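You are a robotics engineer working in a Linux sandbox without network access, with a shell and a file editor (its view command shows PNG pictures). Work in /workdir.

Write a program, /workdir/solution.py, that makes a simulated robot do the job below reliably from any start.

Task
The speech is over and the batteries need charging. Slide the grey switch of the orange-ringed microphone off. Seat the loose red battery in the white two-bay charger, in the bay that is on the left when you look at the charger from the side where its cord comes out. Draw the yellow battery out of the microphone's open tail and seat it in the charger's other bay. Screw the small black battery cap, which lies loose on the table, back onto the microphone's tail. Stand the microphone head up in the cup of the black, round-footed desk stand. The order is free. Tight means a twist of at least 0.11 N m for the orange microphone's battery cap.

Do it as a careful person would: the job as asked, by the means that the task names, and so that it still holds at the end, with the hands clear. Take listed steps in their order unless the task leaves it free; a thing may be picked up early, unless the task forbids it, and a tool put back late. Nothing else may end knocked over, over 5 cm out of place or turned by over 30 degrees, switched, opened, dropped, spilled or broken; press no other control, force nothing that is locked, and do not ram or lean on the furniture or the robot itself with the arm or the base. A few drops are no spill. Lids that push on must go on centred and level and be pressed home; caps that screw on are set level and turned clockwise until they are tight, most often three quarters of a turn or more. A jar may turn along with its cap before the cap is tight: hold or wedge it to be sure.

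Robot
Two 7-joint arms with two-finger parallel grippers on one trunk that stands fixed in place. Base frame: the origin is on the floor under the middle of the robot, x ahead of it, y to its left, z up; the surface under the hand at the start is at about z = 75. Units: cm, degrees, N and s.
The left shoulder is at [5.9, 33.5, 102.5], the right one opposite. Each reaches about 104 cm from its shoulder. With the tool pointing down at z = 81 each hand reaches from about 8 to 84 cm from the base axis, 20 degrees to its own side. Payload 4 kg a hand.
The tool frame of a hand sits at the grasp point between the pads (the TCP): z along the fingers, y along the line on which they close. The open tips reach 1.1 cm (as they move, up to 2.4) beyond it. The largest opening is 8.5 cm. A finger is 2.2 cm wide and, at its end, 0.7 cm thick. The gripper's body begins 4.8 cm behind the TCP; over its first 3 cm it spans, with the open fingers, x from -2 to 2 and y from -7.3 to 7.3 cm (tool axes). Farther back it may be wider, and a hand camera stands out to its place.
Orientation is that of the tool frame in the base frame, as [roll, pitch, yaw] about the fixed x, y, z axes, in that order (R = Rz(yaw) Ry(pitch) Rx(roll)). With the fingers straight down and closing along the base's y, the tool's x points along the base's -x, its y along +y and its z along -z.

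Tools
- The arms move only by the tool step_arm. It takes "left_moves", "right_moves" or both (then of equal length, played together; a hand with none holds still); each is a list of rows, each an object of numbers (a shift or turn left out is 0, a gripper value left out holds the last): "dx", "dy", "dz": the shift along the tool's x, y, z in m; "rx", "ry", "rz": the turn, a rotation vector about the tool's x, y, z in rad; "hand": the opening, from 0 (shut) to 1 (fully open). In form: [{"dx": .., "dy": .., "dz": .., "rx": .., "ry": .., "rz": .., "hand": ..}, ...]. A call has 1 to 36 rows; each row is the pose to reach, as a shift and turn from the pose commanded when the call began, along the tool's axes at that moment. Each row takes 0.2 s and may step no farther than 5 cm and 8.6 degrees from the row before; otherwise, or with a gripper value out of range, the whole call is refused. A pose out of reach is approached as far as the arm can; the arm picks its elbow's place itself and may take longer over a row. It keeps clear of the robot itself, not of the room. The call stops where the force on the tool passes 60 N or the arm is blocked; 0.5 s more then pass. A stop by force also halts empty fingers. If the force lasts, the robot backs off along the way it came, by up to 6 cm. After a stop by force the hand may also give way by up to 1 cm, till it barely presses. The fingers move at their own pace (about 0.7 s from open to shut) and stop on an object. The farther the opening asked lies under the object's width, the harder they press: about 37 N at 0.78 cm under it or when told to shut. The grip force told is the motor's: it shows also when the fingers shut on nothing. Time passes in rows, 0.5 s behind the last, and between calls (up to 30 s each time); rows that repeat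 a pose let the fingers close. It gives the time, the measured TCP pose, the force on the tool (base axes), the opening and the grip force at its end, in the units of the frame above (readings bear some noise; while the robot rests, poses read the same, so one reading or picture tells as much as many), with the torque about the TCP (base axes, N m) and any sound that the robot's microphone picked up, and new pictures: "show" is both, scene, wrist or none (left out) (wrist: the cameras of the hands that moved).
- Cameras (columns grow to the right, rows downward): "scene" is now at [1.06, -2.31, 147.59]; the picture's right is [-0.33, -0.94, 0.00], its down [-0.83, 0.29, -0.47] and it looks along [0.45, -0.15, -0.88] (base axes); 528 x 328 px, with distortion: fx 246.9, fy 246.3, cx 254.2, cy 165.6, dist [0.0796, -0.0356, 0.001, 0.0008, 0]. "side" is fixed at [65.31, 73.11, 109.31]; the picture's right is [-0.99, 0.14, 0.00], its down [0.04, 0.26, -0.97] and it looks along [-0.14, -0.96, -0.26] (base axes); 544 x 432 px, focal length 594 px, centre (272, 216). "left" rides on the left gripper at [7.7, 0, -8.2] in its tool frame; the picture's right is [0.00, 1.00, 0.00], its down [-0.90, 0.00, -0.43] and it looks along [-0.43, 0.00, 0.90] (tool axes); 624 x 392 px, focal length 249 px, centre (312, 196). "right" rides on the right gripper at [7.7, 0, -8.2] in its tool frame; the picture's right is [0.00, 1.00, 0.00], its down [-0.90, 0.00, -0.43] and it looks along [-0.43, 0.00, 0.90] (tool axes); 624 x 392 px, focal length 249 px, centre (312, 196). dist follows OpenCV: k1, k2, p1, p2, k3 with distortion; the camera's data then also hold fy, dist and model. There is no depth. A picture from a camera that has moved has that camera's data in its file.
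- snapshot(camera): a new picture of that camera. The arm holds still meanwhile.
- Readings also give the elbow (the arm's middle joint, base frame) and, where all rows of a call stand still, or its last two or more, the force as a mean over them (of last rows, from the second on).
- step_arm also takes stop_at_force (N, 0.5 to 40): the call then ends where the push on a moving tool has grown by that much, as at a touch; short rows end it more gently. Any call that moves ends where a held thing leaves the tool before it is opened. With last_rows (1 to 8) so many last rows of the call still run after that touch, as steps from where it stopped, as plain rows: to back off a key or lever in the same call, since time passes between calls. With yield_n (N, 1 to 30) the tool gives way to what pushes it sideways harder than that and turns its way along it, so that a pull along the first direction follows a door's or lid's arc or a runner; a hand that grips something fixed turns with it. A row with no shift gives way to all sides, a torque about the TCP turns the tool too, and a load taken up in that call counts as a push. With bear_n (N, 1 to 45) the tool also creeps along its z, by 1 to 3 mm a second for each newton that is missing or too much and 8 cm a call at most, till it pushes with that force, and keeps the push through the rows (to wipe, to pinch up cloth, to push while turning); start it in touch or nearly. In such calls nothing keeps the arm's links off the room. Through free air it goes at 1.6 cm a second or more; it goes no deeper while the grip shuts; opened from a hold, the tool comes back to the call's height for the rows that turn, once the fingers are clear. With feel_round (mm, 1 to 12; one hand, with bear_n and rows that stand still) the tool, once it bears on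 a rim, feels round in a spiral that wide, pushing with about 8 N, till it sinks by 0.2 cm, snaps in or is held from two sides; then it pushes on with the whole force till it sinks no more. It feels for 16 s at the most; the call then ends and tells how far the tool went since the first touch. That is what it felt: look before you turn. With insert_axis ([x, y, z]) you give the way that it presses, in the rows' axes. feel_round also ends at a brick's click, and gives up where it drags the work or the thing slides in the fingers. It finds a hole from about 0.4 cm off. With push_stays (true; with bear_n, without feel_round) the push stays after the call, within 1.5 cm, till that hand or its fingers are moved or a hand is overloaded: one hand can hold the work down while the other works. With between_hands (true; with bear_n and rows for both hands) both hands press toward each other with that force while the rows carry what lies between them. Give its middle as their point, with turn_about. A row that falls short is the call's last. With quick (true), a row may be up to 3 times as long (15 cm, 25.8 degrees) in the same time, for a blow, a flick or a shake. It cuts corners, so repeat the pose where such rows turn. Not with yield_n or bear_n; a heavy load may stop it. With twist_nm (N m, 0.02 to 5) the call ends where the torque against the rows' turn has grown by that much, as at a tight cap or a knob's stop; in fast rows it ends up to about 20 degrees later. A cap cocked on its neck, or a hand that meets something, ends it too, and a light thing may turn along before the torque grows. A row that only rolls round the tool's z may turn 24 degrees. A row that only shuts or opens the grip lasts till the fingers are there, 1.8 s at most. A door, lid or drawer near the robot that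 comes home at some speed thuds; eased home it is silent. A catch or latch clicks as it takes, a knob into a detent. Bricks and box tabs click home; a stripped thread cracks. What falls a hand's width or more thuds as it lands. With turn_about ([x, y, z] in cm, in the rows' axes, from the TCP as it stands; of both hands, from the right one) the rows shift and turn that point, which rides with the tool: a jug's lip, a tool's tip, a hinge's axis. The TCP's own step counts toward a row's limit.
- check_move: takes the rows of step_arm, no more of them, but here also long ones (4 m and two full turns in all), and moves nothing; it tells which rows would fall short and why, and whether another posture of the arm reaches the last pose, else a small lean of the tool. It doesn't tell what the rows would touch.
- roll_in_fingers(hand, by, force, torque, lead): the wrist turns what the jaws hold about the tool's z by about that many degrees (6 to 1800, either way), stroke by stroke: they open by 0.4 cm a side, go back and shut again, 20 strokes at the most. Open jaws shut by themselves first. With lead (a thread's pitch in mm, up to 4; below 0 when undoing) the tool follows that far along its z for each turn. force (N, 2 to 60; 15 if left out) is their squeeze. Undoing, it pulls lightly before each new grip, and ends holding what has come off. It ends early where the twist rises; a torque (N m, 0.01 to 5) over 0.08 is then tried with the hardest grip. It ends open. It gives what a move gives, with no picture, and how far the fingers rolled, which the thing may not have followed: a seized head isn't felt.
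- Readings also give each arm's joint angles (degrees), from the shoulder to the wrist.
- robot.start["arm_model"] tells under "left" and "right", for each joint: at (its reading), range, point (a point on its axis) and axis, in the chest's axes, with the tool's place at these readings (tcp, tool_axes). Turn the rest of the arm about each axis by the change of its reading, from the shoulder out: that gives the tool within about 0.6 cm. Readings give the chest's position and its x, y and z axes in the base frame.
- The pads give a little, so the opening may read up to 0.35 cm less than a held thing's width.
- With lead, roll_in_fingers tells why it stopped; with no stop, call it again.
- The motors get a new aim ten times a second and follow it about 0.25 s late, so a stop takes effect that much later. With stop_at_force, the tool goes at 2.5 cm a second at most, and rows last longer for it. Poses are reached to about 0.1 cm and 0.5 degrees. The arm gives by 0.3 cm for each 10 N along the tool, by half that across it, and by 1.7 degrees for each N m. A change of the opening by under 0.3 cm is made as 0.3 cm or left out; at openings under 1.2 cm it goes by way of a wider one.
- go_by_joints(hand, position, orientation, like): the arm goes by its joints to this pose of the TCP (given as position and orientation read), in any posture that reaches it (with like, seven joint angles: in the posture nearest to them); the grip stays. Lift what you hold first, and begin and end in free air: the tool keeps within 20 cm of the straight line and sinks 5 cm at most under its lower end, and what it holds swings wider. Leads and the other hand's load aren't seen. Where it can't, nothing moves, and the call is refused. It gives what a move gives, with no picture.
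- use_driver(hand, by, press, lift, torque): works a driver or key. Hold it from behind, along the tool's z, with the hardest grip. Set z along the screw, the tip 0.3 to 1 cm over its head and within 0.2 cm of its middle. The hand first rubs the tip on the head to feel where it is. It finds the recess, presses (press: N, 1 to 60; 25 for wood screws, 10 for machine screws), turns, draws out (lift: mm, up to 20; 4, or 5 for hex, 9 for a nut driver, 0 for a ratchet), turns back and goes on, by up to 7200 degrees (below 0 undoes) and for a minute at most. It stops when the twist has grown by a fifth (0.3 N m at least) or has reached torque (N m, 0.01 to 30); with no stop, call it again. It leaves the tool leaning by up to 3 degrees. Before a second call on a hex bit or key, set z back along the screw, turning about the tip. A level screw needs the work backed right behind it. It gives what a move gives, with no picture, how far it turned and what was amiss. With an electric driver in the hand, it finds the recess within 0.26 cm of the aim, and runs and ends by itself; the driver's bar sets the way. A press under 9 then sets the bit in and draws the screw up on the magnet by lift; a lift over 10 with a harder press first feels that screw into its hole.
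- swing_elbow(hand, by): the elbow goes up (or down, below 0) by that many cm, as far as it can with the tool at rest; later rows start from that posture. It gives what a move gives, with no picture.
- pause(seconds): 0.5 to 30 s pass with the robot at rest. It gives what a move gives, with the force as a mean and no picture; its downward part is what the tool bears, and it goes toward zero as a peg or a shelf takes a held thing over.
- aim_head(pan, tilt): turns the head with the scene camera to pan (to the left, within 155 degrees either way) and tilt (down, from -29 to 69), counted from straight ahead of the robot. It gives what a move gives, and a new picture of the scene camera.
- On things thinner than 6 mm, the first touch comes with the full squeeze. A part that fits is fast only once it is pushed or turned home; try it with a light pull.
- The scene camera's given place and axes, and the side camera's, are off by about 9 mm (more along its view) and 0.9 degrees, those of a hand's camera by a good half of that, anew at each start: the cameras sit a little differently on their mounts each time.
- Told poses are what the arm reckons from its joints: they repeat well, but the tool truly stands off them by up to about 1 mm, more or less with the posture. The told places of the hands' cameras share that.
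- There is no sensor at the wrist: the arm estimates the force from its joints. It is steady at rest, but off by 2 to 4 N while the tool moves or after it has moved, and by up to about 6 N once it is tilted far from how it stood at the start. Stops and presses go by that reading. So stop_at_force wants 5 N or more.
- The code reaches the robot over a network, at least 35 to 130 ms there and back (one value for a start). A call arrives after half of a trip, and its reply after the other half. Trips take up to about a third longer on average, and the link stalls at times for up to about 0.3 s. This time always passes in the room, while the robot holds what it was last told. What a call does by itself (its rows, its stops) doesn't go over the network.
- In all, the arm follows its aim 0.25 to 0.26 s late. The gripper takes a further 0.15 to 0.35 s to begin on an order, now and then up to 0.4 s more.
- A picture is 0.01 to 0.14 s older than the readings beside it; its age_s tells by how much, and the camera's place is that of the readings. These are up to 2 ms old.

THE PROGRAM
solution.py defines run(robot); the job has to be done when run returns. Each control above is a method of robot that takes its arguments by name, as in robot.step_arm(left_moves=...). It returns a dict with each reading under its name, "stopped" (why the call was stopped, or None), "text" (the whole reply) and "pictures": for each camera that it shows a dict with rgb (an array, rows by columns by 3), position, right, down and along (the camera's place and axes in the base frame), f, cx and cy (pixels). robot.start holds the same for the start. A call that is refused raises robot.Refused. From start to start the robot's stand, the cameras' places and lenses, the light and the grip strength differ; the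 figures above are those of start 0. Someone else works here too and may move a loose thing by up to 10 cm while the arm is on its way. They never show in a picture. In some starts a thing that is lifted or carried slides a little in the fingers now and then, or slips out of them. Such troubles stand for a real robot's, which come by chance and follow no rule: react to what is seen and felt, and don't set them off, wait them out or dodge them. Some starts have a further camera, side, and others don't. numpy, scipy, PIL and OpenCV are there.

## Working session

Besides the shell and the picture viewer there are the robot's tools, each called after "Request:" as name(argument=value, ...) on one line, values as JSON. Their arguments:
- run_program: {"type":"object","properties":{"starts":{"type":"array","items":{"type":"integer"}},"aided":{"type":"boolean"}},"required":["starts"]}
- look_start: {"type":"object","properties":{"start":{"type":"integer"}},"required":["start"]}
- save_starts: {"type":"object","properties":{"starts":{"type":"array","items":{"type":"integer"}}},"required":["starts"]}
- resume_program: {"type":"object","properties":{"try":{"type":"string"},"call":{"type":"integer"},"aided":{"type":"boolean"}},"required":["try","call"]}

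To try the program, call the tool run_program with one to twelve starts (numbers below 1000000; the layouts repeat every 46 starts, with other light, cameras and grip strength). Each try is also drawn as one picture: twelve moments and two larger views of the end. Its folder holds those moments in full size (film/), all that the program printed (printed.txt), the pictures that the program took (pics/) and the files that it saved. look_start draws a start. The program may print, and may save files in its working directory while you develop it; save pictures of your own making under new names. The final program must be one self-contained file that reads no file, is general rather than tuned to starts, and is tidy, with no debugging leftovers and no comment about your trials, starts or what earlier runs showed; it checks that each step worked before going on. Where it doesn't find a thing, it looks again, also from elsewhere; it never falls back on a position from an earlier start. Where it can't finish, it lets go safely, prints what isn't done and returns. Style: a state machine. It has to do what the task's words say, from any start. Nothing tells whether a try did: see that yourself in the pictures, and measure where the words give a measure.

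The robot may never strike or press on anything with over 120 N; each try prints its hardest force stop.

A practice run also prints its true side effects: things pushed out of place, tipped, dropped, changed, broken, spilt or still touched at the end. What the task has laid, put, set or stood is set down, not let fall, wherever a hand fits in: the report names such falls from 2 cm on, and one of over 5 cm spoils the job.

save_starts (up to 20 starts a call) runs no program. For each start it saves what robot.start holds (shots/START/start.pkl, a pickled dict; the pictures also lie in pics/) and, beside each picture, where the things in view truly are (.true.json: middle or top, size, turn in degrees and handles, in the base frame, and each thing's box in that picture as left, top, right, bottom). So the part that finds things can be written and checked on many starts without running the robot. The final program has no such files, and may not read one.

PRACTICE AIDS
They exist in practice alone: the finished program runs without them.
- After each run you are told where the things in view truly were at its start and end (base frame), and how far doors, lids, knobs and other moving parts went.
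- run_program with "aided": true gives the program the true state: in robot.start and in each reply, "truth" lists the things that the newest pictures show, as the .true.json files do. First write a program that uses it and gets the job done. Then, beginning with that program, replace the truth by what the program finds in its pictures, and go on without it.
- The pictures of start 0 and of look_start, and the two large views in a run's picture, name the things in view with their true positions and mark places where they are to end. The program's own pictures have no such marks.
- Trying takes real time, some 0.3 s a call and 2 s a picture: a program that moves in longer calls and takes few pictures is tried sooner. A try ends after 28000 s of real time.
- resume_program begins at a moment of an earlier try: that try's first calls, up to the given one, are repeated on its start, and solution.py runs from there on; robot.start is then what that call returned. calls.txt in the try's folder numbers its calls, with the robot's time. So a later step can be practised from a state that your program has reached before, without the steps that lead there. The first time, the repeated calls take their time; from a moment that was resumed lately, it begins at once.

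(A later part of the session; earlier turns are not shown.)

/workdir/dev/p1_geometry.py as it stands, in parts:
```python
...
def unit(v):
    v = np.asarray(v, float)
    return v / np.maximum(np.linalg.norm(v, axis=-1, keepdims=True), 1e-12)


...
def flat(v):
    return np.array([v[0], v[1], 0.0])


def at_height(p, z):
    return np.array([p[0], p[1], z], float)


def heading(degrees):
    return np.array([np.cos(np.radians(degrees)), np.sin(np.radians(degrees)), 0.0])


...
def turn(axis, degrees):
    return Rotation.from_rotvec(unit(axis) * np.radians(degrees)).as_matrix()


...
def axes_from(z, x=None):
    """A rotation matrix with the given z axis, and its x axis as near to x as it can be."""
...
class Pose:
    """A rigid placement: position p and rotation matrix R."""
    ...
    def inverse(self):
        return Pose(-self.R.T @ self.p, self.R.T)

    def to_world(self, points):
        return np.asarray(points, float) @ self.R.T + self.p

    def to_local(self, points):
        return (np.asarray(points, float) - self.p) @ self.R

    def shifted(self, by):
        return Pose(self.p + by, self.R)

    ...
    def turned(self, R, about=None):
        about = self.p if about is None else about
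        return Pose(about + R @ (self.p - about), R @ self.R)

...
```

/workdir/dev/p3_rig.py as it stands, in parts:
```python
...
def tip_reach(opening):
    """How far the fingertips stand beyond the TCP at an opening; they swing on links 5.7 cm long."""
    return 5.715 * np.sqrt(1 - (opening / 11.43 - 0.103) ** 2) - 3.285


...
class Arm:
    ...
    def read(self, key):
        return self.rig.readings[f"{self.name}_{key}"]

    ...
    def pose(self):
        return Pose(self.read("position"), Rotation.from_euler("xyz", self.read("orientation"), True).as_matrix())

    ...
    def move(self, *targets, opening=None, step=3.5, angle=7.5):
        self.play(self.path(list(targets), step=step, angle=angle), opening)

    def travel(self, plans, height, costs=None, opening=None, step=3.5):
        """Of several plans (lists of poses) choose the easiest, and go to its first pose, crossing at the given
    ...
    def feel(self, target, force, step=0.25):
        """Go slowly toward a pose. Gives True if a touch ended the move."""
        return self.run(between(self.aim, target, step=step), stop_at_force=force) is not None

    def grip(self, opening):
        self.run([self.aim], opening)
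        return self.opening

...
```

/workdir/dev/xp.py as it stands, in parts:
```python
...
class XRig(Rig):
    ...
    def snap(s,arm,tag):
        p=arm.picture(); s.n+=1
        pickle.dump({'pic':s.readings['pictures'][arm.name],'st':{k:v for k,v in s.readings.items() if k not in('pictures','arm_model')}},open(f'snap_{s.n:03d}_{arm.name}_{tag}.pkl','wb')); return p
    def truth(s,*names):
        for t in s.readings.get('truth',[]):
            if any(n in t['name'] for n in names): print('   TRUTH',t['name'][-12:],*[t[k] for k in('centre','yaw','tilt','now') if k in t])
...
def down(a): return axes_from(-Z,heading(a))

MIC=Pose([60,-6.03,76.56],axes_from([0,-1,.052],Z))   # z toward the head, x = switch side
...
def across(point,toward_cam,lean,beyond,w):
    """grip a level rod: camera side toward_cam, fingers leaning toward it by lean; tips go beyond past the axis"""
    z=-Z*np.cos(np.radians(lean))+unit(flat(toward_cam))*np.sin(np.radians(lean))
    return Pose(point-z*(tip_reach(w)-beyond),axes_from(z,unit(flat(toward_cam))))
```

View /workdir/out/a.png

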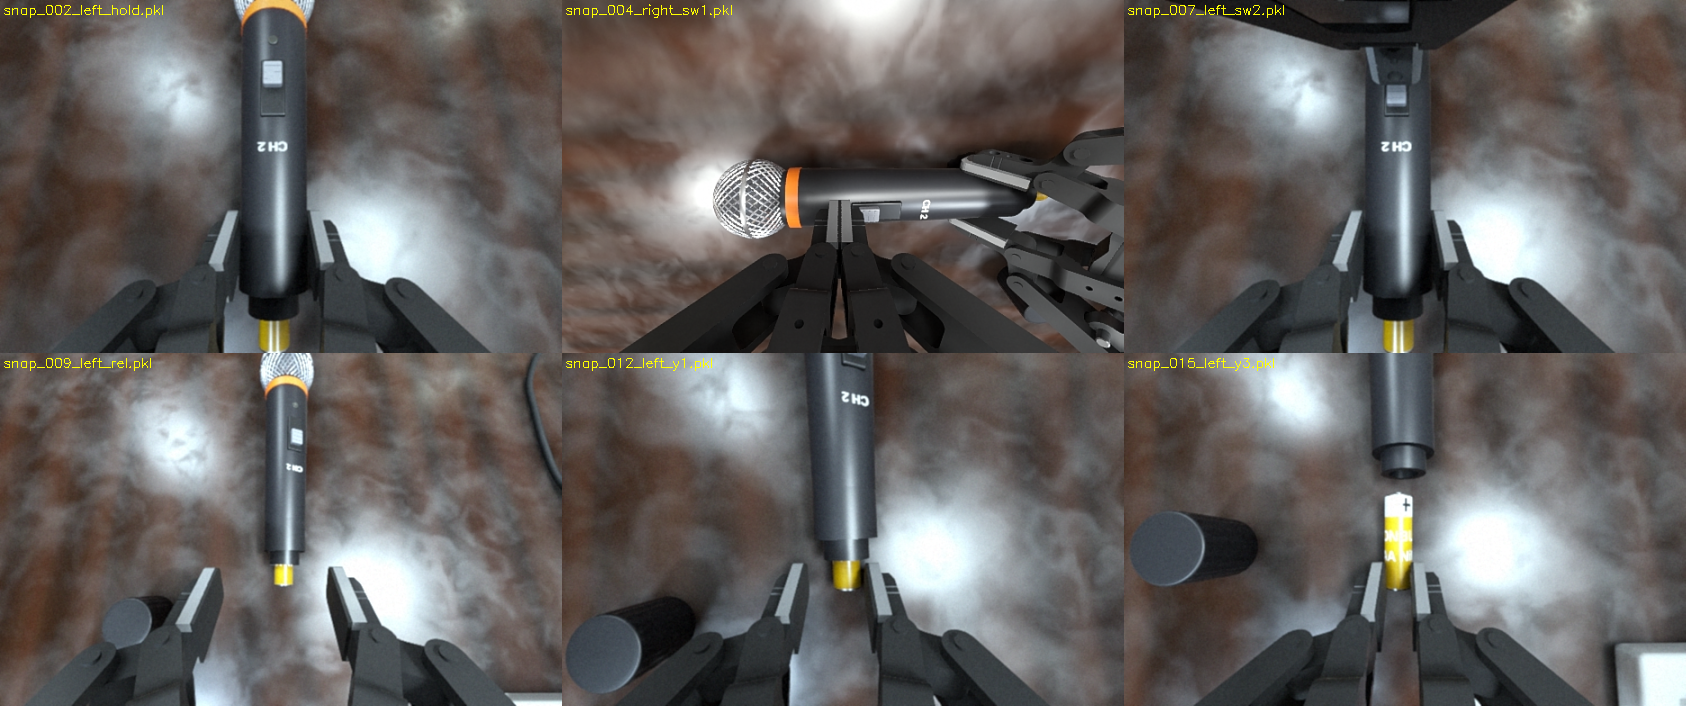

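```bash
cd /workdir
cat > solution.py <<'E'
exec(open('/workdir/dev/xp.py').read())
def run(robot):
    g=XRig(robot); L,R=g.left,g.right
    R.move(R.aim.at([55,-28,92]))
    u=unit(flat(np.array([70,-2,0])-L.kinematics.shoulder)); C=across(np.array([70,-2,77.6]),u,20,0.9,3.3)
    L.travel([[C.shifted(4*Z),C]],90,opening=5.5); g.snap(L,'cap0'); L.move(C,step=1); L.grip(0); g.snap(L,'cap1')
    D=C.shifted([-16,-6,0]); L.move(C.shifted(2*Z),D.shifted(2*Z),D.shifted(.4*Z),step=2); L.feel(D.shifted(-.3*Z),5); L.grip(5.5); L.move(D.shifted(5*Z)); g.snap(L,'cap2'); g.truth('cap')
    V=Pose([54,-8,78.6-1.8+tip_reach(3.3)],down(0))
    L.travel([[V.shifted(4*Z),V]],84); g.snap(L,'cap3'); L.move(V,step=1); L.grip(0); L.move(V.shifted(8*Z),step=1.5); g.snap(L,'cap4'); g.truth('cap')
    L.move(V.at([52,18,100]))
    M=MIC.shifted([0,0.05,0]); H=Pose(M.to_world([0,0,7.5]),axes_from(-M.x,-M.z)); H=H.shifted(-H.z*(tip_reach(3.6)-1.3)); rel=H.inverse()@M
    def erect(p,az,tilt):
        z=heading(az)*np.cos(np.radians(tilt))-Z*np.sin(np.radians(tilt)); return Pose(p,axes_from(z,Z))
    E=erect([58,-8,92],60,15)
    R.travel([[H.shifted(5*Z),H,H.at(at_height(H.p,92)),E]],88,opening=6); R.move(H,step=1); R.grip(0); g.snap(R,'m0'); R.move(H.shifted(5*Z),step=1); g.snap(R,'m1'); g.truth('ringed')
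    R.move(H.at(at_height(H.p,92)),E,step=2,angle=5); g.snap(R,'m2'); g.truth('ringed')
    N=R.aim@rel; print('neck',N.p,N.z,'mid',N.to_world([0,0,10.25]))
    caprel=tip_reach(3.3)+1.8
    def over(gap,a): return Pose(N.p-N.z*(caprel+gap),axes_from(N.z,heading(a)))
    L.travel([[over(3,30).shifted(over(3,30).x*-5),over(1,30)]],105); g.snap(L,'n0'); L.move(over(1,30),step=1.5); g.snap(L,'n1'); g.snap(R,'n1'); g.truth('cap','ringed')
    L.feel(over(-1.5,30),5,0.1); print('gap',-(N.to_local(L.pose.p)[2])-caprel); g.snap(L,'n2'); g.snap(R,'n2'); g.truth('cap','ringed')
    for i in range(8):
        a=L.aim; L.run([a.turned(turn(N.z,k*5)) for k in range(1,7)],bear_n=5,twist_nm=0.1); L.aim=a.turned(turn(N.z,30)).at(L.pose.p) if L.pose.gap(a)[1]>28 else L.pose
        print('gap',-(N.to_local(L.pose.p)[2])-caprel,g.readings['left_ft_torque'],g.readings['right_ft_torque'],g.readings['right_position'])
    g.snap(R,'n3'); g.snap(L,'n3'); g.truth('cap','ringed')
E
```

```text
(no output)
```

Request:
resume_program(try="010_start0", call=65, aided=true)

```text
start 0: the program crashed; ended at 85 s after 9 calls; force stops 0; side effects: guest mic/cap is still touched; guest mic is still touched; picture: runs/011_start0/film.png
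truly, at the start (base frame, cm): orange microphone switch middle [60.0, -16.9, 79.3], slid to 1.0 (shut 0.0, open 1.0); rechargeable cell middle [55.4, 7.5, 75.7], turned -170.0 degrees; right charger bay top [43.0, 11.7, 76.8], turned 90.0 degrees; rechargeable cell middle [60.0, -7.0, 76.6], turned -90.0 degrees; left charger bay top [43.0, 6.3, 76.8], turned 90.0 degrees; orange-ringed microphone middle [60.0, -16.3, 77.1], turned -90.0 degrees; cup of the desk stand top [77.0, 15.0, 77.0], turned 180.0 degrees; reset key middle [41.0, -36.2, 80.8], slid to -0.0 (shut 0.0, open 0.2); timer power switch middle [45.9, -36.6, 77.5], slid to 0.0 (shut 0.0, open 1.2); cell charger middle [43.0, 9.0, 76.5], turned 90.0 degrees; applause cassette middle [48.2, 26.0, 75.6], turned -90.0 degrees; start and stop key middle [41.0, -40.8, 80.8], slid to -0.0 (shut 0.0, open 0.2); pen pot middle [27.0, 32.0, 79.9], turned 180.0 degrees; charger cord middle [28.2, 11.3, 76.5]; rubber stamp middle [61.0, 20.0, 78.8], turned -90.0 degrees; timer plug middle [25.0, -15.0, 79.2], turned 180.0 degrees
truly, at the end (base frame, cm): orange microphone switch middle [55.4, -18.6, 79.0], slid to -0.0 (shut 0.0, open 1.0); rechargeable cell middle [55.4, 7.5, 75.7], turned -170.0 degrees; right charger bay top [43.0, 11.7, 76.8], turned 90.0 degrees; rechargeable cell middle [59.9, -0.8, 75.7], turned 0.0 degrees; left charger bay top [43.0, 6.3, 76.8], turned 90.0 degrees; orange-ringed microphone middle [56.3, -18.5, 77.1], turned 22.0 degrees; cup of the desk stand top [77.0, 15.0, 77.0], turned 180.0 degrees; orange microphone's battery cap middle [54.2, -8.1, 77.8], turned 180.0 degrees; timer power switch middle [45.9, -36.6, 77.5], slid to 0.0 (shut 0.0, open 1.2); reset key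 middle [41.0, -36.2, 80.8], slid to -0.0 (shut 0.0, open 0.2); cell charger middle [43.0, 9.0, 76.5], turned 90.0 degrees; start and stop key middle [41.0, -40.8, 80.8], slid to -0.0 (shut 0.0, open 0.2); speech timer middle [38.0, -46.0, 79.3], turned 90.0 degrees; rubber stamp middle [61.0, 20.0, 78.8], turned -90.0 degrees; charger plug middle [25.0, -5.0, 79.2], turned 180.0 degrees; timer plug middle [25.0, -15.0, 79.2], turned 180.0 degrees
truly, parts that move: orange microphone switch slides from 0 (shut) to 10 (open) mm: 10 at the start, -0 to 10 on the way, -0 at the end; reset key slides from 0 (shut) to 2 (open) mm: -0 at the start, -0 to -0 on the way, -0 at the end; timer power switch slides from 0 (shut) to 12 (open) mm: 0 at the start, 0 to 0 on the way, 0 at the end; start and stop key slides from 0 (shut) to 2 (open) mm: -0 at the start, -0 to -0 on the way, -0 at the end; speech length dial turns from 0 (shut) to 180 (open) degrees: 0 at the start, 0 to 0 on the way, 0 at the end; ink pad lid turns from 0 (shut) to 175 (open) degrees: 175 at the start, 175 to 175 on the way, 175 at the end
#1 t=74.1 step_arm  right p=[54.97, -28.05, 91.97] o=[179.9, -20.1, 90.1] F=[0.0, -0.9, 0.3] w=5.99 g=0.0 q=[-27, 37, -33, 89, -1, 58, 90]  
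#3 t=77.8 step_arm  left p=[69.59, -1.82, 82.99] o=[-180.0, -20.2, -29.0] F=[0.1, 1.5, 0.8] w=5.47 g=0.1 q=[31, 54, 6, 64, -8, 42, 5]  
#5 t=79.4 step_arm  left p=[69.5, -1.76, 78.91] o=[-180.0, -20.0, -29.0] F=[0.5, 1.0, 0.1] w=5.47 g=0.1 q=[31, 57, 5, 66, -8, 37, 5]  
#6 t=81.3 step_arm  left p=[69.53, -1.75, 78.98] o=[180.0, -20.1, -29.0] F=[0.1, 1.0, -0.1] w=3.24 g=35.9 q=[31, 57, 6, 66, -8, 37, 5]  
#8 t=84.2 step_arm  left p=[53.7, -7.8, 79.91] o=[179.6, -20.4, -28.9] F=[0.2, 3.3, 9.3] w=3.24 g=36.1 q=[49, 46, 10, 90, -7, 24, -8]  
#9 t=85.2 step_arm  left p=[53.7, -7.81, 79.92] o=[179.8, -20.4, -28.9] F=[-0.1, 4.2, 15.9] w=3.24 g=35.7 q=[49, 46, 10, 90, -7, 24, -8]  
Traceback (most recent call last):
  File "solution.py", line 7, in run
    D=C.shifted([-16,-6,0]); L.move(C.shifted(2*Z),D.shifted(2*Z),D.shifted(.4*Z),step=2); L.feel(D.shifted(-.3*Z),5); L.grip(5.5); L.move(D.shifted(5*Z)); g.snap(L,'cap2'); g.truth('cap')
                             ~~~~~~^^^^^^^^^^^^^^^^^^^^^^^^^^^^^^^^^^^^^^^^^^^^^^^^^^^^^^
  File "<string>", line 118, in move
  File "<string>", line 115, in play
<run_path>.Setback: the left arm did not get to its pose (out of reach)
```

```bash
cd /workdir; sed -i 's/D=C.shifted(\[-16,-6,0\]); L.move(C.shifted(2\*Z),D.shifted(2\*Z)/D=C.shifted([-16.5,1,0]); L.move(C.shifted(4.5*Z),D.shifted(4.5*Z)/; s/V=Pose(\[54,-8,/V=Pose([53.5,-1,/' solution.py; grep -c "16.5,1,0" solution.py
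```

```text
1
```

Request:
resume_program(try="010_start0", call=65, aided=true)

```text
start 0: the program ran to its end; ended at 139 s after 50 calls; force stops 0; side effects: guest mic is still touched; guest mic/cap is still touched; picture: runs/012_start0/film.png
truly, at the start (base frame, cm): orange microphone switch middle [60.0, -16.9, 79.3], slid to 1.0 (shut 0.0, open 1.0); rechargeable cell middle [55.4, 7.5, 75.7], turned -170.0 degrees; right charger bay top [43.0, 11.7, 76.8], turned 90.0 degrees; rechargeable cell middle [60.0, -7.0, 76.6], turned -90.0 degrees; left charger bay top [43.0, 6.3, 76.8], turned 90.0 degrees; orange-ringed microphone middle [60.0, -16.3, 77.1], turned -90.0 degrees; cup of the desk stand top [77.0, 15.0, 77.0], turned 180.0 degrees; reset key middle [41.0, -36.2, 80.8], slid to -0.0 (shut 0.0, open 0.2); timer power switch middle [45.9, -36.6, 77.5], slid to 0.0 (shut 0.0, open 1.2); cell charger middle [43.0, 9.0, 76.5], turned 90.0 degrees; applause cassette middle [48.2, 26.0, 75.6], turned -90.0 degrees; start and stop key middle [41.0, -40.8, 80.8], slid to -0.0 (shut 0.0, open 0.2); pen pot middle [27.0, 32.0, 79.9], turned 180.0 degrees; charger cord middle [28.2, 11.3, 76.5]; rubber stamp middle [61.0, 20.0, 78.8], turned -90.0 degrees; timer plug middle [25.0, -15.0, 79.2], turned 180.0 degrees
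truly, at the end (base frame, cm): orange microphone switch middle [56.5, -9.0, 89.7], slid to 0.0 (shut 0.0, open 1.0); rechargeable cell middle [55.4, 7.5, 75.7], turned -170.0 degrees; right charger bay top [43.0, 11.7, 76.8], turned 90.0 degrees; rechargeable cell middle [59.9, -0.8, 75.7], turned 0.0 degrees; left charger bay top [43.0, 6.3, 76.8], turned 90.0 degrees; orange-ringed microphone middle [58.2, -7.8, 88.9], turned 37.0 degrees; cup of the desk stand top [77.0, 15.0, 77.0], turned 180.0 degrees; orange microphone's battery cap middle [59.6, -5.2, 99.7], turned 1.0 degrees; cell charger middle [43.0, 9.0, 76.5], turned 90.0 degrees; rubber stamp middle [61.0, 20.0, 78.8], turned -90.0 degrees; microphone desk stand middle [77.0, 15.0, 79.7], turned 180.0 degrees; timer power switch middle [45.9, -36.6, 77.5], slid to 0.0 (shut 0.0, open 1.2); reset key middle [41.0, -36.2, 80.8], slid to -0.0 (shut 0.0, open 0.2); charger plug middle [25.0, -5.0, 79.2], turned 180.0 degrees; timer plug middle [25.0, -15.0, 79.2], turned 180.0 degrees; timer cord middle [29.0, -24.9, 76.5]
truly, parts that move: orange microphone switch slides from 0 (shut) to 10 (open) mm: 10 at the start, -0 to 10 on the way, 0 at the end; reset key slides from 0 (shut) to 2 (open) mm: -0 at the start, -0 to -0 on the way, -0 at the end; timer power switch slides from 0 (shut) to 12 (open) mm: 0 at the start, 0 to 0 on the way, 0 at the end; start and stop key slides from 0 (shut) to 2 (open) mm: -0 at the start, -0 to -0 on the way, -0 at the end; ink pad lid turns from 0 (shut) to 175 (open) degrees: 175 at the start, 175 to 175 on the way, 175 at the end
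, 17, 27, -30, 100, -56]  
gap -1.4843300048773425
   TRUTH d microphone [58.2, -7.8, 89.1] 37.0 15
   TRUTH  battery cap [59.6, -5.2, 100.1] -152.0 15
#41 t=126.3 step_arm {'bear_n': 5, 'twist_nm': 0.1} left p=[59.76, -4.91, 101.46] o=[166.8, 7.0, -1.6] F=[0.7, 2.0, 4.1] w=3.24 g=35.7 q=[31, 54, 13, 28, -26, 99, -26]  
gap -1.5725574244688838 [-0.31, -0.04, -0.01] [-0.17, -0.21, 0.23] [58.03, -8.03, 91.88]
#42 t=128.1 step_arm {'bear_n': 5, 'twist_nm': 0.1} left p=[59.82, -4.94, 101.39] o=[165.0, -0.4, -30.8] F=[1.0, 1.8, 4.9] w=3.24 g=36.7 q=[30, 55, 9, 27, -23, 99, 2]  
gap -1.6391319769972967 [-0.26, 0.0, -0.07] [-0.39, -0.08, -0.09] [58.07, -8.04, 91.88]
#43 t=129.1 step_arm {'bear_n': 5, 'twist_nm': 0.1} left p=[59.76, -4.97, 101.4] o=[165.2, -1.3, -33.9] F=[-0.2, 1.0, 0.9] w=3.24 g=36.5 q=[30, 54, 8, 28, -22, 99, 6] stopped in row 2 (left hand): the torque grew by the amount asked; the commanded pose is n 
gap -1.643961606128737 [-0.15, 0.0, -0.05] [-0.24, -0.22, 0.05] [58.04, -8.01, 91.87]
#44 t=130.9 step_arm {'bear_n': 5, 'twist_nm': 0.1} left p=[59.72, -5.0, 101.24] o=[167.8, -8.4, -63.1] F=[1.2, 1.4, 5.3] w=3.24 g=35.6 q=[29, 54, 4, 28, -18, 98, 35]  
gap -1.810410435278309 [-0.16, 0.05, -0.05] [-0.36, -0.11, 0.05] [58.01, -8.05, 91.72]
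#45 t=133.1 step_arm {'bear_n': 5, 'twist_nm': 0.1} left p=[59.72, -4.97, 101.24] o=[173.4, -13.5, -93.0] F=[0.4, 1.1, 3.8] w=3.24 g=35.5 q=[28, 55, 0, 27, -15, 98, 63]  
gap -1.8036861192370486 [-0.1, 0.03, -0.01] [-0.33, -0.08, -0.16] [57.99, -8.02, 91.75]
#46 t=135.3 step_arm {'bear_n': 5, 'twist_nm': 0.1} left p=[59.75, -4.96, 101.24] o=[-179.0, -15.2, -123.8] F=[0.0, 1.9, 4.4] w=3.24 g=36.0 q=[27, 55, -5, 27, -11, 98, 92]  
gap -1.7975623948800905 [-0.15, -0.18, 0.1] [-0.27, -0.03, -0.08] [58.02, -8.04, 91.81]
#47 t=137.1 step_arm {'bear_n': 5, 'twist_nm': 0.1} left p=[59.77, -4.97, 101.19] o=[-171.5, -12.6, -154.7] F=[-1.2, 1.5, 3.8] w=3.24 g=35.7 q=[26, 56, -9, 26, -8, 98, 121]  
gap -1.8455119344239357 [-0.16, -0.18, 0.02] [-0.3, 0.18, -0.07] [58.04, -8.05, 91.78]
#48 t=139.1 step_arm {'bear_n': 5, 'twist_nm': 0.1} left p=[59.76, -4.91, 101.17] o=[-166.9, -8.0, -178.7] F=[-0.3, 0.5, 0.3] w=3.24 g=35.6 q=[25, 55, -13, 27, -5, 97, 145] stopped in row 6 (left hand): the torque grew by the amount asked; the commanded pose is n 
gap -1.852675914092706 [-0.19, 0.04, -0.02] [-0.34, -0.03, 0.1] [58.05, -8.05, 91.79]
   TRUTH d microphone [58.2, -7.8, 88.9] 37.0 15
   TRUTH  battery cap [59.6, -5.2, 99.7] 1.0 15
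```

```bash
cd /workdir; ls; ls dev runs; cat solution.py; wc -l dev/*.py
```

```text
dev
out
pics
runs
shots
solution.py
start0
dev:
fake.py
lib0.py
m.py
mont.py
p1_geometry.py
p2_kinematics.py
p3_rig.py
survey.py
t_kin.py
xp.py

runs:
004_start0
005_start0
006_start0
007_start0
008_start0
009_start0
010_start0
011_start0
012_start0
exec(open('/workdir/dev/xp.py').read())
def run(robot):
    g=XRig(robot); L,R=g.left,g.right
    R.move(R.aim.at([55,-28,92]))
    u=unit(flat(np.array([70,-2,0])-L.kinematics.shoulder)); C=across(np.array([70,-2,77.6]),u,20,0.9,3.3)
    L.travel([[C.shifted(4*Z),C]],90,opening=5.5); g.snap(L,'cap0'); L.move(C,step=1); L.grip(0); g.snap(L,'cap1')
    D=C.shifted([-16.5,1,0]); L.move(C.shifted(4.5*Z),D.shifted(4.5*Z),D.shifted(.4*Z),step=2); L.feel(D.shifted(-.3*Z),5); L.grip(5.5); L.move(D.shifted(5*Z)); g.snap(L,'cap2'); g.truth('cap')
    V=Pose([53.5,-1,78.6-1.8+tip_reach(3.3)],down(0))
    L.travel([[V.shifted(4*Z),V]],84); g.snap(L,'cap3'); L.move(V,step=1); L.grip(0); L.move(V.shifted(8*Z),step=1.5); g.snap(L,'cap4'); g.truth('cap')
    L.move(V.at([52,18,100]))
    M=MIC.shifted([0,0.05,0]); H=Pose(M.to_world([0,0,7.5]),axes_from(-M.x,-M.z)); H=H.shifted(-H.z*(tip_reach(3.6)-1.3)); rel=H.inverse()@M
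    def erect(p,az,tilt):
        z=heading(az)*np.cos(np.radians(tilt))-Z*np.sin(np.radians(tilt)); return Pose(p,axes_from(z,Z))
    E=erect([58,-8,92],60,15)
    R.travel([[H.shifted(5*Z),H,H.at(at_height(H.p,92)),E]],88,opening=6); R.move(H,step=1); R.grip(0); g.snap(R,'m0'); R.move(H.shifted(5*Z),step=1); g.snap(R,'m1'); g.truth('ringed')
    R.move(H.at(at_height(H.p,92)),E,step=2,angle=5); g.snap(R,'m2'); g.truth('ringed')
    N=R.aim@rel; print('neck',N.p,N.z,'mid',N.to_world([0,0,10.25]))
    caprel=tip_reach(3.3)+1.8
    def over(gap,a): return Pose(N.p-N.z*(caprel+gap),axes_from(N.z,heading(a)))
    L.travel([[over(3,30).shifted(over(3,30).x*-5),over(1,30)]],105); g.snap(L,'n0'); L.move(over(1,30),step=1.5); g.snap(L,'n1'); g.snap(R,'n1'); g.truth('cap','ringed')
    L.feel(over(-1.5,30),5,0.1); print('gap',-(N.to_local(L.pose.p)[2])-caprel); g.snap(L,'n2'); g.snap(R,'n2'); g.truth('cap','ringed')
    for i in range(8):
        a=L.aim; L.run([a.turned(turn(N.z,k*5)) for k in range(1,7)],bear_n=5,twist_nm=0.1); L.aim=a.turned(turn(N.z,30)).at(L.pose.p) if L.pose.gap(a)[1]>28 else L.pose
        print('gap',-(N.to_local(L.pose.p)[2])-caprel,g.readings['left_ft_torque'],g.readings['right_ft_torque'],g.readings['right_position'])
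    g.snap(R,'n3'); g.snap(L,'n3'); g.truth('cap','ringed')
   23 dev/fake.py
   40 dev/lib0.py
   22 dev/m.py
   10 dev/mont.py
  117 dev/p1_geometry.py
   76 dev/p2_kinematics.py
  174 dev/p3_rig.py
   17 dev/survey.py
   17 dev/t_kin.py
   41 dev/xp.py
  537 total
```

```bash
cd /workdir; cat dev/p1_geometry.py dev/p2_kinematics.py dev/p3_rig.py
```

```text
import time

import cv2
import numpy as np
from scipy.ndimage import map_coordinates
from scipy.optimize import least_squares
from scipy.spatial.transform import Rotation

X, Y, Z = np.eye(3)


# ---------------------------------------------------------------- geometry (cm, degrees)

def unit(v):
    v = np.asarray(v, float)
    return v / np.maximum(np.linalg.norm(v, axis=-1, keepdims=True), 1e-12)


def norm(v):
    return float(np.linalg.norm(v))


def flat(v):
    return np.array([v[0], v[1], 0.0])


def at_height(p, z):
    return np.array([p[0], p[1], z], float)


def heading(degrees):
    return np.array([np.cos(np.radians(degrees)), np.sin(np.radians(degrees)), 0.0])


def bearing(v):
    return float(np.degrees(np.arctan2(v[1], v[0])))


def angle_between(a, b):
    return float(np.degrees(np.arccos(np.clip(unit(a) @ unit(b), -1, 1))))


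def turn(axis, degrees):
    return Rotation.from_rotvec(unit(axis) * np.radians(degrees)).as_matrix()


def swing(a, b):
    """The smallest rotation that takes direction a to direction b."""
    axis = np.cross(unit(a), unit(b))
    if norm(axis) < 1e-9:
        axis = axes_from(a)[:, 0]
    return turn(axis, angle_between(a, b))


def axes_from(z, x=None):
    """A rotation matrix with the given z axis, and its x axis as near to x as it can be."""
    z = unit(z)
    if x is None:
        x = X if abs(z[0]) < 0.8 else Y
    x = unit(x - z * (x @ z))
    return np.column_stack([x, np.cross(z, x), z])


class Pose:
    """A rigid placement: position p and rotation matrix R."""

    def __init__(self, p, R=None):
        self.p = np.array(p, float)
        self.R = np.eye(3) if R is None else np.array(R, float)

    x = property(lambda self: self.R[:, 0])
    y = property(lambda self: self.R[:, 1])
    z = property(lambda self: self.R[:, 2])

    def __matmul__(self, other):
        return Pose(self.p + self.R @ other.p, self.R @ other.R)

    def inverse(self):
        return Pose(-self.R.T @ self.p, self.R.T)

    def to_world(self, points):
        return np.asarray(points, float) @ self.R.T + self.p

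    def to_local(self, points):
        return (np.asarray(points, float) - self.p) @ self.R

    def shifted(self, by):
        return Pose(self.p + by, self.R)

    def at(self, p):
        return Pose(p, self.R)

    def turned(self, R, about=None):
        about = self.p if about is None else about
        return Pose(about + R @ (self.p - about), R @ self.R)

    def nudged(self, step):
        """Shifted and turned along its own axes by six numbers (cm, radians)."""
        return self @ Pose(step[:3], Rotation.from_rotvec(step[3:]).as_matrix())

    def gap(self, other):
        """Distance and angle to another pose."""
        angle = Rotation.from_matrix(self.R.T @ other.R).magnitude()
        return norm(self.p - other.p), float(np.degrees(angle))


def between(a, b, extra_roll=0.0, step=3.5, angle=7.5):
    """Poses from a (left out) to b: a straight line, a swing of z and a roll about z."""
    tilt = Rotation.from_matrix(swing(a.z, b.z)).as_rotvec()
    rest = (swing(a.z, b.z) @ a.R).T @ b.R
    roll = np.degrees(np.arctan2(rest[1, 0], rest[0, 0])) + extra_roll
    total = abs(roll) + np.degrees(norm(tilt))
    n = int(max(1, np.ceil(norm(b.p - a.p) / step), np.ceil(total / angle)))
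    return [Pose(a.p + (b.p - a.p) * f, Rotation.from_rotvec(tilt * f).as_matrix() @ a.R @ turn(Z, roll * f))
            for f in np.arange(1, n + 1) / n]


# ---------------------------------------------------------------- arm kinematics

class Kinematics:
    """Forward and inverse kinematics of one arm, for many postures at once."""

    def __init__(self, model, chest):
        self.rest = np.array(model["at"], float)
        self.low, self.high = np.array(model["range"], float).T
        self.points = chest.to_world(model["point"])
        self.axes = unit(np.array(model["axis"]) @ chest.R.T)
        tool_axes = np.array(model["tool_axes"])
        self.tool = chest @ Pose(model["tcp"], axes_from(tool_axes[2], tool_axes[0]))
        self.shoulder = self.points[1]
        self.outward = np.sign(self.shoulder[1])
        self.skews = [np.cross(np.eye(3), axis) for axis in self.axes]

    def forward(self, q):
        """Tool positions and rotations, and the joints' points and axes."""
        R = np.tile(np.eye(3), (len(q), 1, 1))
        t = np.zeros((len(q), 3))
        points, axes = [], []
        for point, axis, K, a in zip(self.points, self.axes, self.skews, np.radians(q - self.rest).T):
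            points.append(R @ point + t)
            axes.append(R @ axis)
            R = R @ (np.eye(3) + np.sin(a)[:, None, None] * K + (1 - np.cos(a))[:, None, None] * (K @ K))
            t = points[-1] - R @ point
        return R @ self.tool.p + t, R @ self.tool.R, np.stack(points, 1), np.stack(axes, 1)

    def strain(self, q, points, axes):
        """How awkward postures are (joints near their ends, elbow low or inward), and the gradient."""
        below = np.exp((self.low + 12 - q) / 12)
        above = np.exp((q - self.high + 12) / 12)
        slope = (above - below) / 12
        elbow = points[:, 3]
        side = self.outward * (elbow[:, 1] - self.shoulder[1])
        sag = np.exp((self.shoulder[2] + 2 - elbow[:, 2]) / 8)
        tuck = np.exp((-22 - side) / 8)
        pull = -(sag[:, None] * Z + tuck[:, None] * self.outward * Y) / 8
        reach = np.cross(axes[:, :3], elbow[:, None] - points[:, :3])
        slope[:, :3] += np.radians(np.einsum("nij,nj->ni", reach, pull))
        return (below + above).sum(1) + sag + tuck, slope

    def solve(self, q, pose, rounds):
        """Bring postures q to a pose while easing them. Gives the postures and their strain (inf: no reach)."""
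        for i in range(rounds + 1):
            p, R, points, axes = self.forward(q)
            miss = np.hstack([(pose.p - p) / 30, Rotation.from_matrix(pose.R @ R.transpose(0, 2, 1)).as_rotvec()])
            cost, slope = self.strain(q, points, axes)
            if i == rounds:
                return q, np.where(np.linalg.norm(miss, axis=1) < 0.01, cost, np.inf)
            J = np.concatenate([np.cross(axes, p[:, None] - points) / 30, axes], 2).transpose(0, 2, 1)
            inverse = J.transpose(0, 2, 1) @ np.linalg.inv(J @ J.transpose(0, 2, 1) + 1e-3 * np.eye(6))
            ease = -np.einsum("nij,nj->ni", np.eye(7) - inverse @ J, slope) * 300
            ease *= (i < rounds - 2) * 3 / np.maximum(3, np.abs(ease).max(1, keepdims=True))
            step = np.degrees(np.einsum("nij,nj->ni", inverse, miss))
            step *= 25 / np.maximum(25, np.abs(step).max(1, keepdims=True))
            q = np.clip(q + step + ease, self.low + 1, self.high - 1)

    def follow(self, q, poses):
        """The worst strain met when the arm runs from posture q through closely spaced poses."""
        q, worst = q[None], 0.0
        for i, pose in enumerate(poses):
            q, cost = self.solve(q, pose, 6)
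            worst = max(worst, float(cost[0]) * min(1.0, 0.25 + 3 * i / len(poses)))
            if worst == np.inf:
                break
        return worst

    def strain_at(self, pose):
        """The strain of the easiest posture at a pose."""
        seeds = np.array([[0, 45, -40, 80, wrist, bend, roll] for wrist, bend in ((30, 60), (0, -45))
                          for roll in (-130, 0, 130)], float)
        q, cost = self.solve(seeds, pose, 25)
        return float(np.where(np.abs(q[:, 4]) < 110, cost, np.inf).min())


# ---------------------------------------------------------------- the robot

class Setback(Exception):
    """A step did not work out. The machine looks at the table again and decides what to do."""


FULL_OPENING = 8.5
CAMERA_MOUNT = Pose([7.7, 0.0, -8.2], axes_from([-0.4313, 0.0, 0.9022], Y))


def tip_reach(opening):
    """How far the fingertips stand beyond the TCP at an opening; they swing on links 5.7 cm long."""
    return 5.715 * np.sqrt(1 - (opening / 11.43 - 0.103) ** 2) - 3.285


class Picture:
    """A hand camera's picture, with the tool pose that it was taken from."""

    def __init__(self, arm, data):
        self.arm = arm
        self.rgb = np.asarray(data["rgb"])
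        self.f, self.centre = data["f"], np.array([data["cx"], data["cy"]]) - 0.5
        told = Pose(data["position"], axes_from(data["along"], np.array(data["right"])))
        self.tool = told @ arm.told_mount.inverse()
        self.opening = arm.opening

    @property
    def camera(self):
        return self.tool @ self.arm.mount

    def project(self, points):
        local = self.camera.to_local(points)
        return local[..., :2] / np.maximum(local[..., 2:], 0.1) * self.f + self.centre

    def rays(self, pixels):
        slopes = (np.asarray(pixels, float) - self.centre) / self.f
        return unit(np.concatenate([slopes, np.ones_like(slopes[..., :1])], -1) @ self.camera.R.T)

    def on_level(self, pixels, z):
        """Where the rays through pixels meet the level plane at height z."""
        rays, origin = self.rays(pixels), self.camera.p
        return origin + rays * (z - origin[2]) / np.minimum(rays[..., 2:], -1e-3)


class Arm:
    """One arm with its gripper and camera."""

    def __init__(self, rig, name):
        self.rig, self.name = rig, name
        readings = rig.readings
        chest = Pose(readings["chest position"], np.array(readings["chest axes"]).T)
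        self.kinematics = Kinematics(readings["arm_model"][name], chest)
        self.told_mount = CAMERA_MOUNT
        self.mount = CAMERA_MOUNT
        self.aim = self.pose

    def read(self, key):
        return self.rig.readings[f"{self.name}_{key}"]

    @property
    def pose(self):
        return Pose(self.read("position"), Rotation.from_euler("xyz", self.read("orientation"), True).as_matrix())

    opening = property(lambda self: float(self.read("grip_width")))
    joints = property(lambda self: np.array(self.read("joint angles"), float))
    force = property(lambda self: np.array(self.read("wrist_force"), float))

    def rows(self, poses, opening=None):
        here, rows = self.aim.inverse(), []
        for pose in poses:
            step = here @ pose
            values = [*step.p / 100, *Rotation.from_matrix(step.R).as_rotvec()]
            rows.append(dict(zip(("dx", "dy", "dz", "rx", "ry", "rz"), map(float, values))))
            if opening is not None:
                rows[-1]["hand"] = float(np.clip(opening / FULL_OPENING, 0, 1))
        return {f"{self.name}_moves": rows}

    def run(self, poses, opening=None, **options):
        """Play poses as rows. Gives the reason why they were stopped, or None."""
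        for i in range(0, len(poses), 22):
            part = poses[i:i + 22]
            stopped = self.rig.call("step_arm", **self.rows(part, opening), **options)["stopped"]
            if stopped:
                self.aim = self.pose
                return stopped
            self.aim = part[-1]
        return None

    def path(self, targets, extra_roll=0.0, step=3.5, angle=7.5, start=None):
        """Poses along straight lines through the targets; the extra roll goes into the leg that turns most."""
        legs = list(zip([start or self.aim] + targets[:-1], targets))
        longest = int(np.argmax([a.gap(b)[1] for a, b in legs]))
        return [pose for i, (a, b) in enumerate(legs) for pose in between(a, b, extra_roll * (i == longest), step, angle)]

    def allows(self, poses):
        """Whether the arm can play these poses from where it stands."""
        stride = max(3, -(-len(poses) // 36))
        try:
            reply = self.rig.call("check_move", **self.rows(poses[::-1][::stride][::-1]))
        except Setback:
            return False
        return "fall short" not in reply["text"]

    def play(self, poses, opening=None):
        """Play poses in free air and make sure that the last one is reached."""
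        stopped = self.run(poses, opening)
        distance, angle = self.pose.gap(poses[-1])
        if distance > 0.15 or angle > 0.7:
            self.aim = self.pose
            if not stopped and distance < 1.5 and angle < 6:
                stopped = self.run(between(self.aim, poses[-1], step=0.5, angle=2))
                distance, angle = self.pose.gap(poses[-1])
        if stopped or distance > 0.5 or angle > 2:
            self.aim = self.pose
            raise Setback(f"the {self.name} arm did not get to its pose ({stopped or 'out of reach'})")

    def move(self, *targets, opening=None, step=3.5, angle=7.5):
        self.play(self.path(list(targets), step=step, angle=angle), opening)

    def travel(self, plans, height, costs=None, opening=None, step=3.5):
        """Of several plans (lists of poses) choose the easiest, and go to its first pose, crossing at the given
        height. Gives the number of the plan."""
        here, ways = self.aim, []
        for i, plan in enumerate(plans):
            via = [pose.at(at_height(pose.p, height)) for pose in (here, plan[0]) if pose.p[2] < height] + [plan[0]]
            rest = self.path(plan[1:], start=plan[0]) if len(plan) > 1 else []
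            direct = len(self.path(via))
            for roll in (0, -360, 360):
                lead = self.path(via, roll, step)
                if roll and len(self.path(via, roll)) > direct + 42:
                    continue
                strain = self.kinematics.follow(self.joints, (lead + rest)[::-1][::2][::-1])
                ways.append((strain + 0.005 * len(lead) + (costs[i] if costs else 0), i, lead, rest))
        for cost, i, lead, rest in sorted(ways, key=lambda way: way[0])[:8]:
            if np.isfinite(cost) and self.allows(lead + rest):
                self.play(lead, opening)
                return i
        raise Setback(f"the {self.name} arm finds no way to its work")

    def feel(self, target, force, step=0.25):
        """Go slowly toward a pose. Gives True if a touch ended the move."""
        return self.run(between(self.aim, target, step=step), stop_at_force=force) is not None

    def grip(self, opening):
        self.run([self.aim], opening)
        return self.opening

    def picture(self):
        reply = self.rig.call("snapshot", camera=self.name)
        return Picture(self, reply["pictures"][self.name])

    def go_by_joints(self, pose, posture):
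        angles = Rotation.from_matrix(pose.R).as_euler("xyz", True)
        self.rig.call("go_by_joints", hand=self.name, position=pose.p.tolist(), orientation=angles.tolist(),
                      like=posture.tolist())


class Rig:
    """The robot's controls and its newest readings."""

    def __init__(self, robot):
        self.robot = robot
        self.readings = dict(robot.start)
        self.left, self.right = Arm(self, "left"), Arm(self, "right")

    def call(self, control, **arguments):
        try:
            reply = getattr(self.robot, control)(**arguments)
        except self.robot.Refused as refusal:
            raise Setback(f"{control} was refused: {refusal}") from None
        self.readings.update(reply)
        return reply
```

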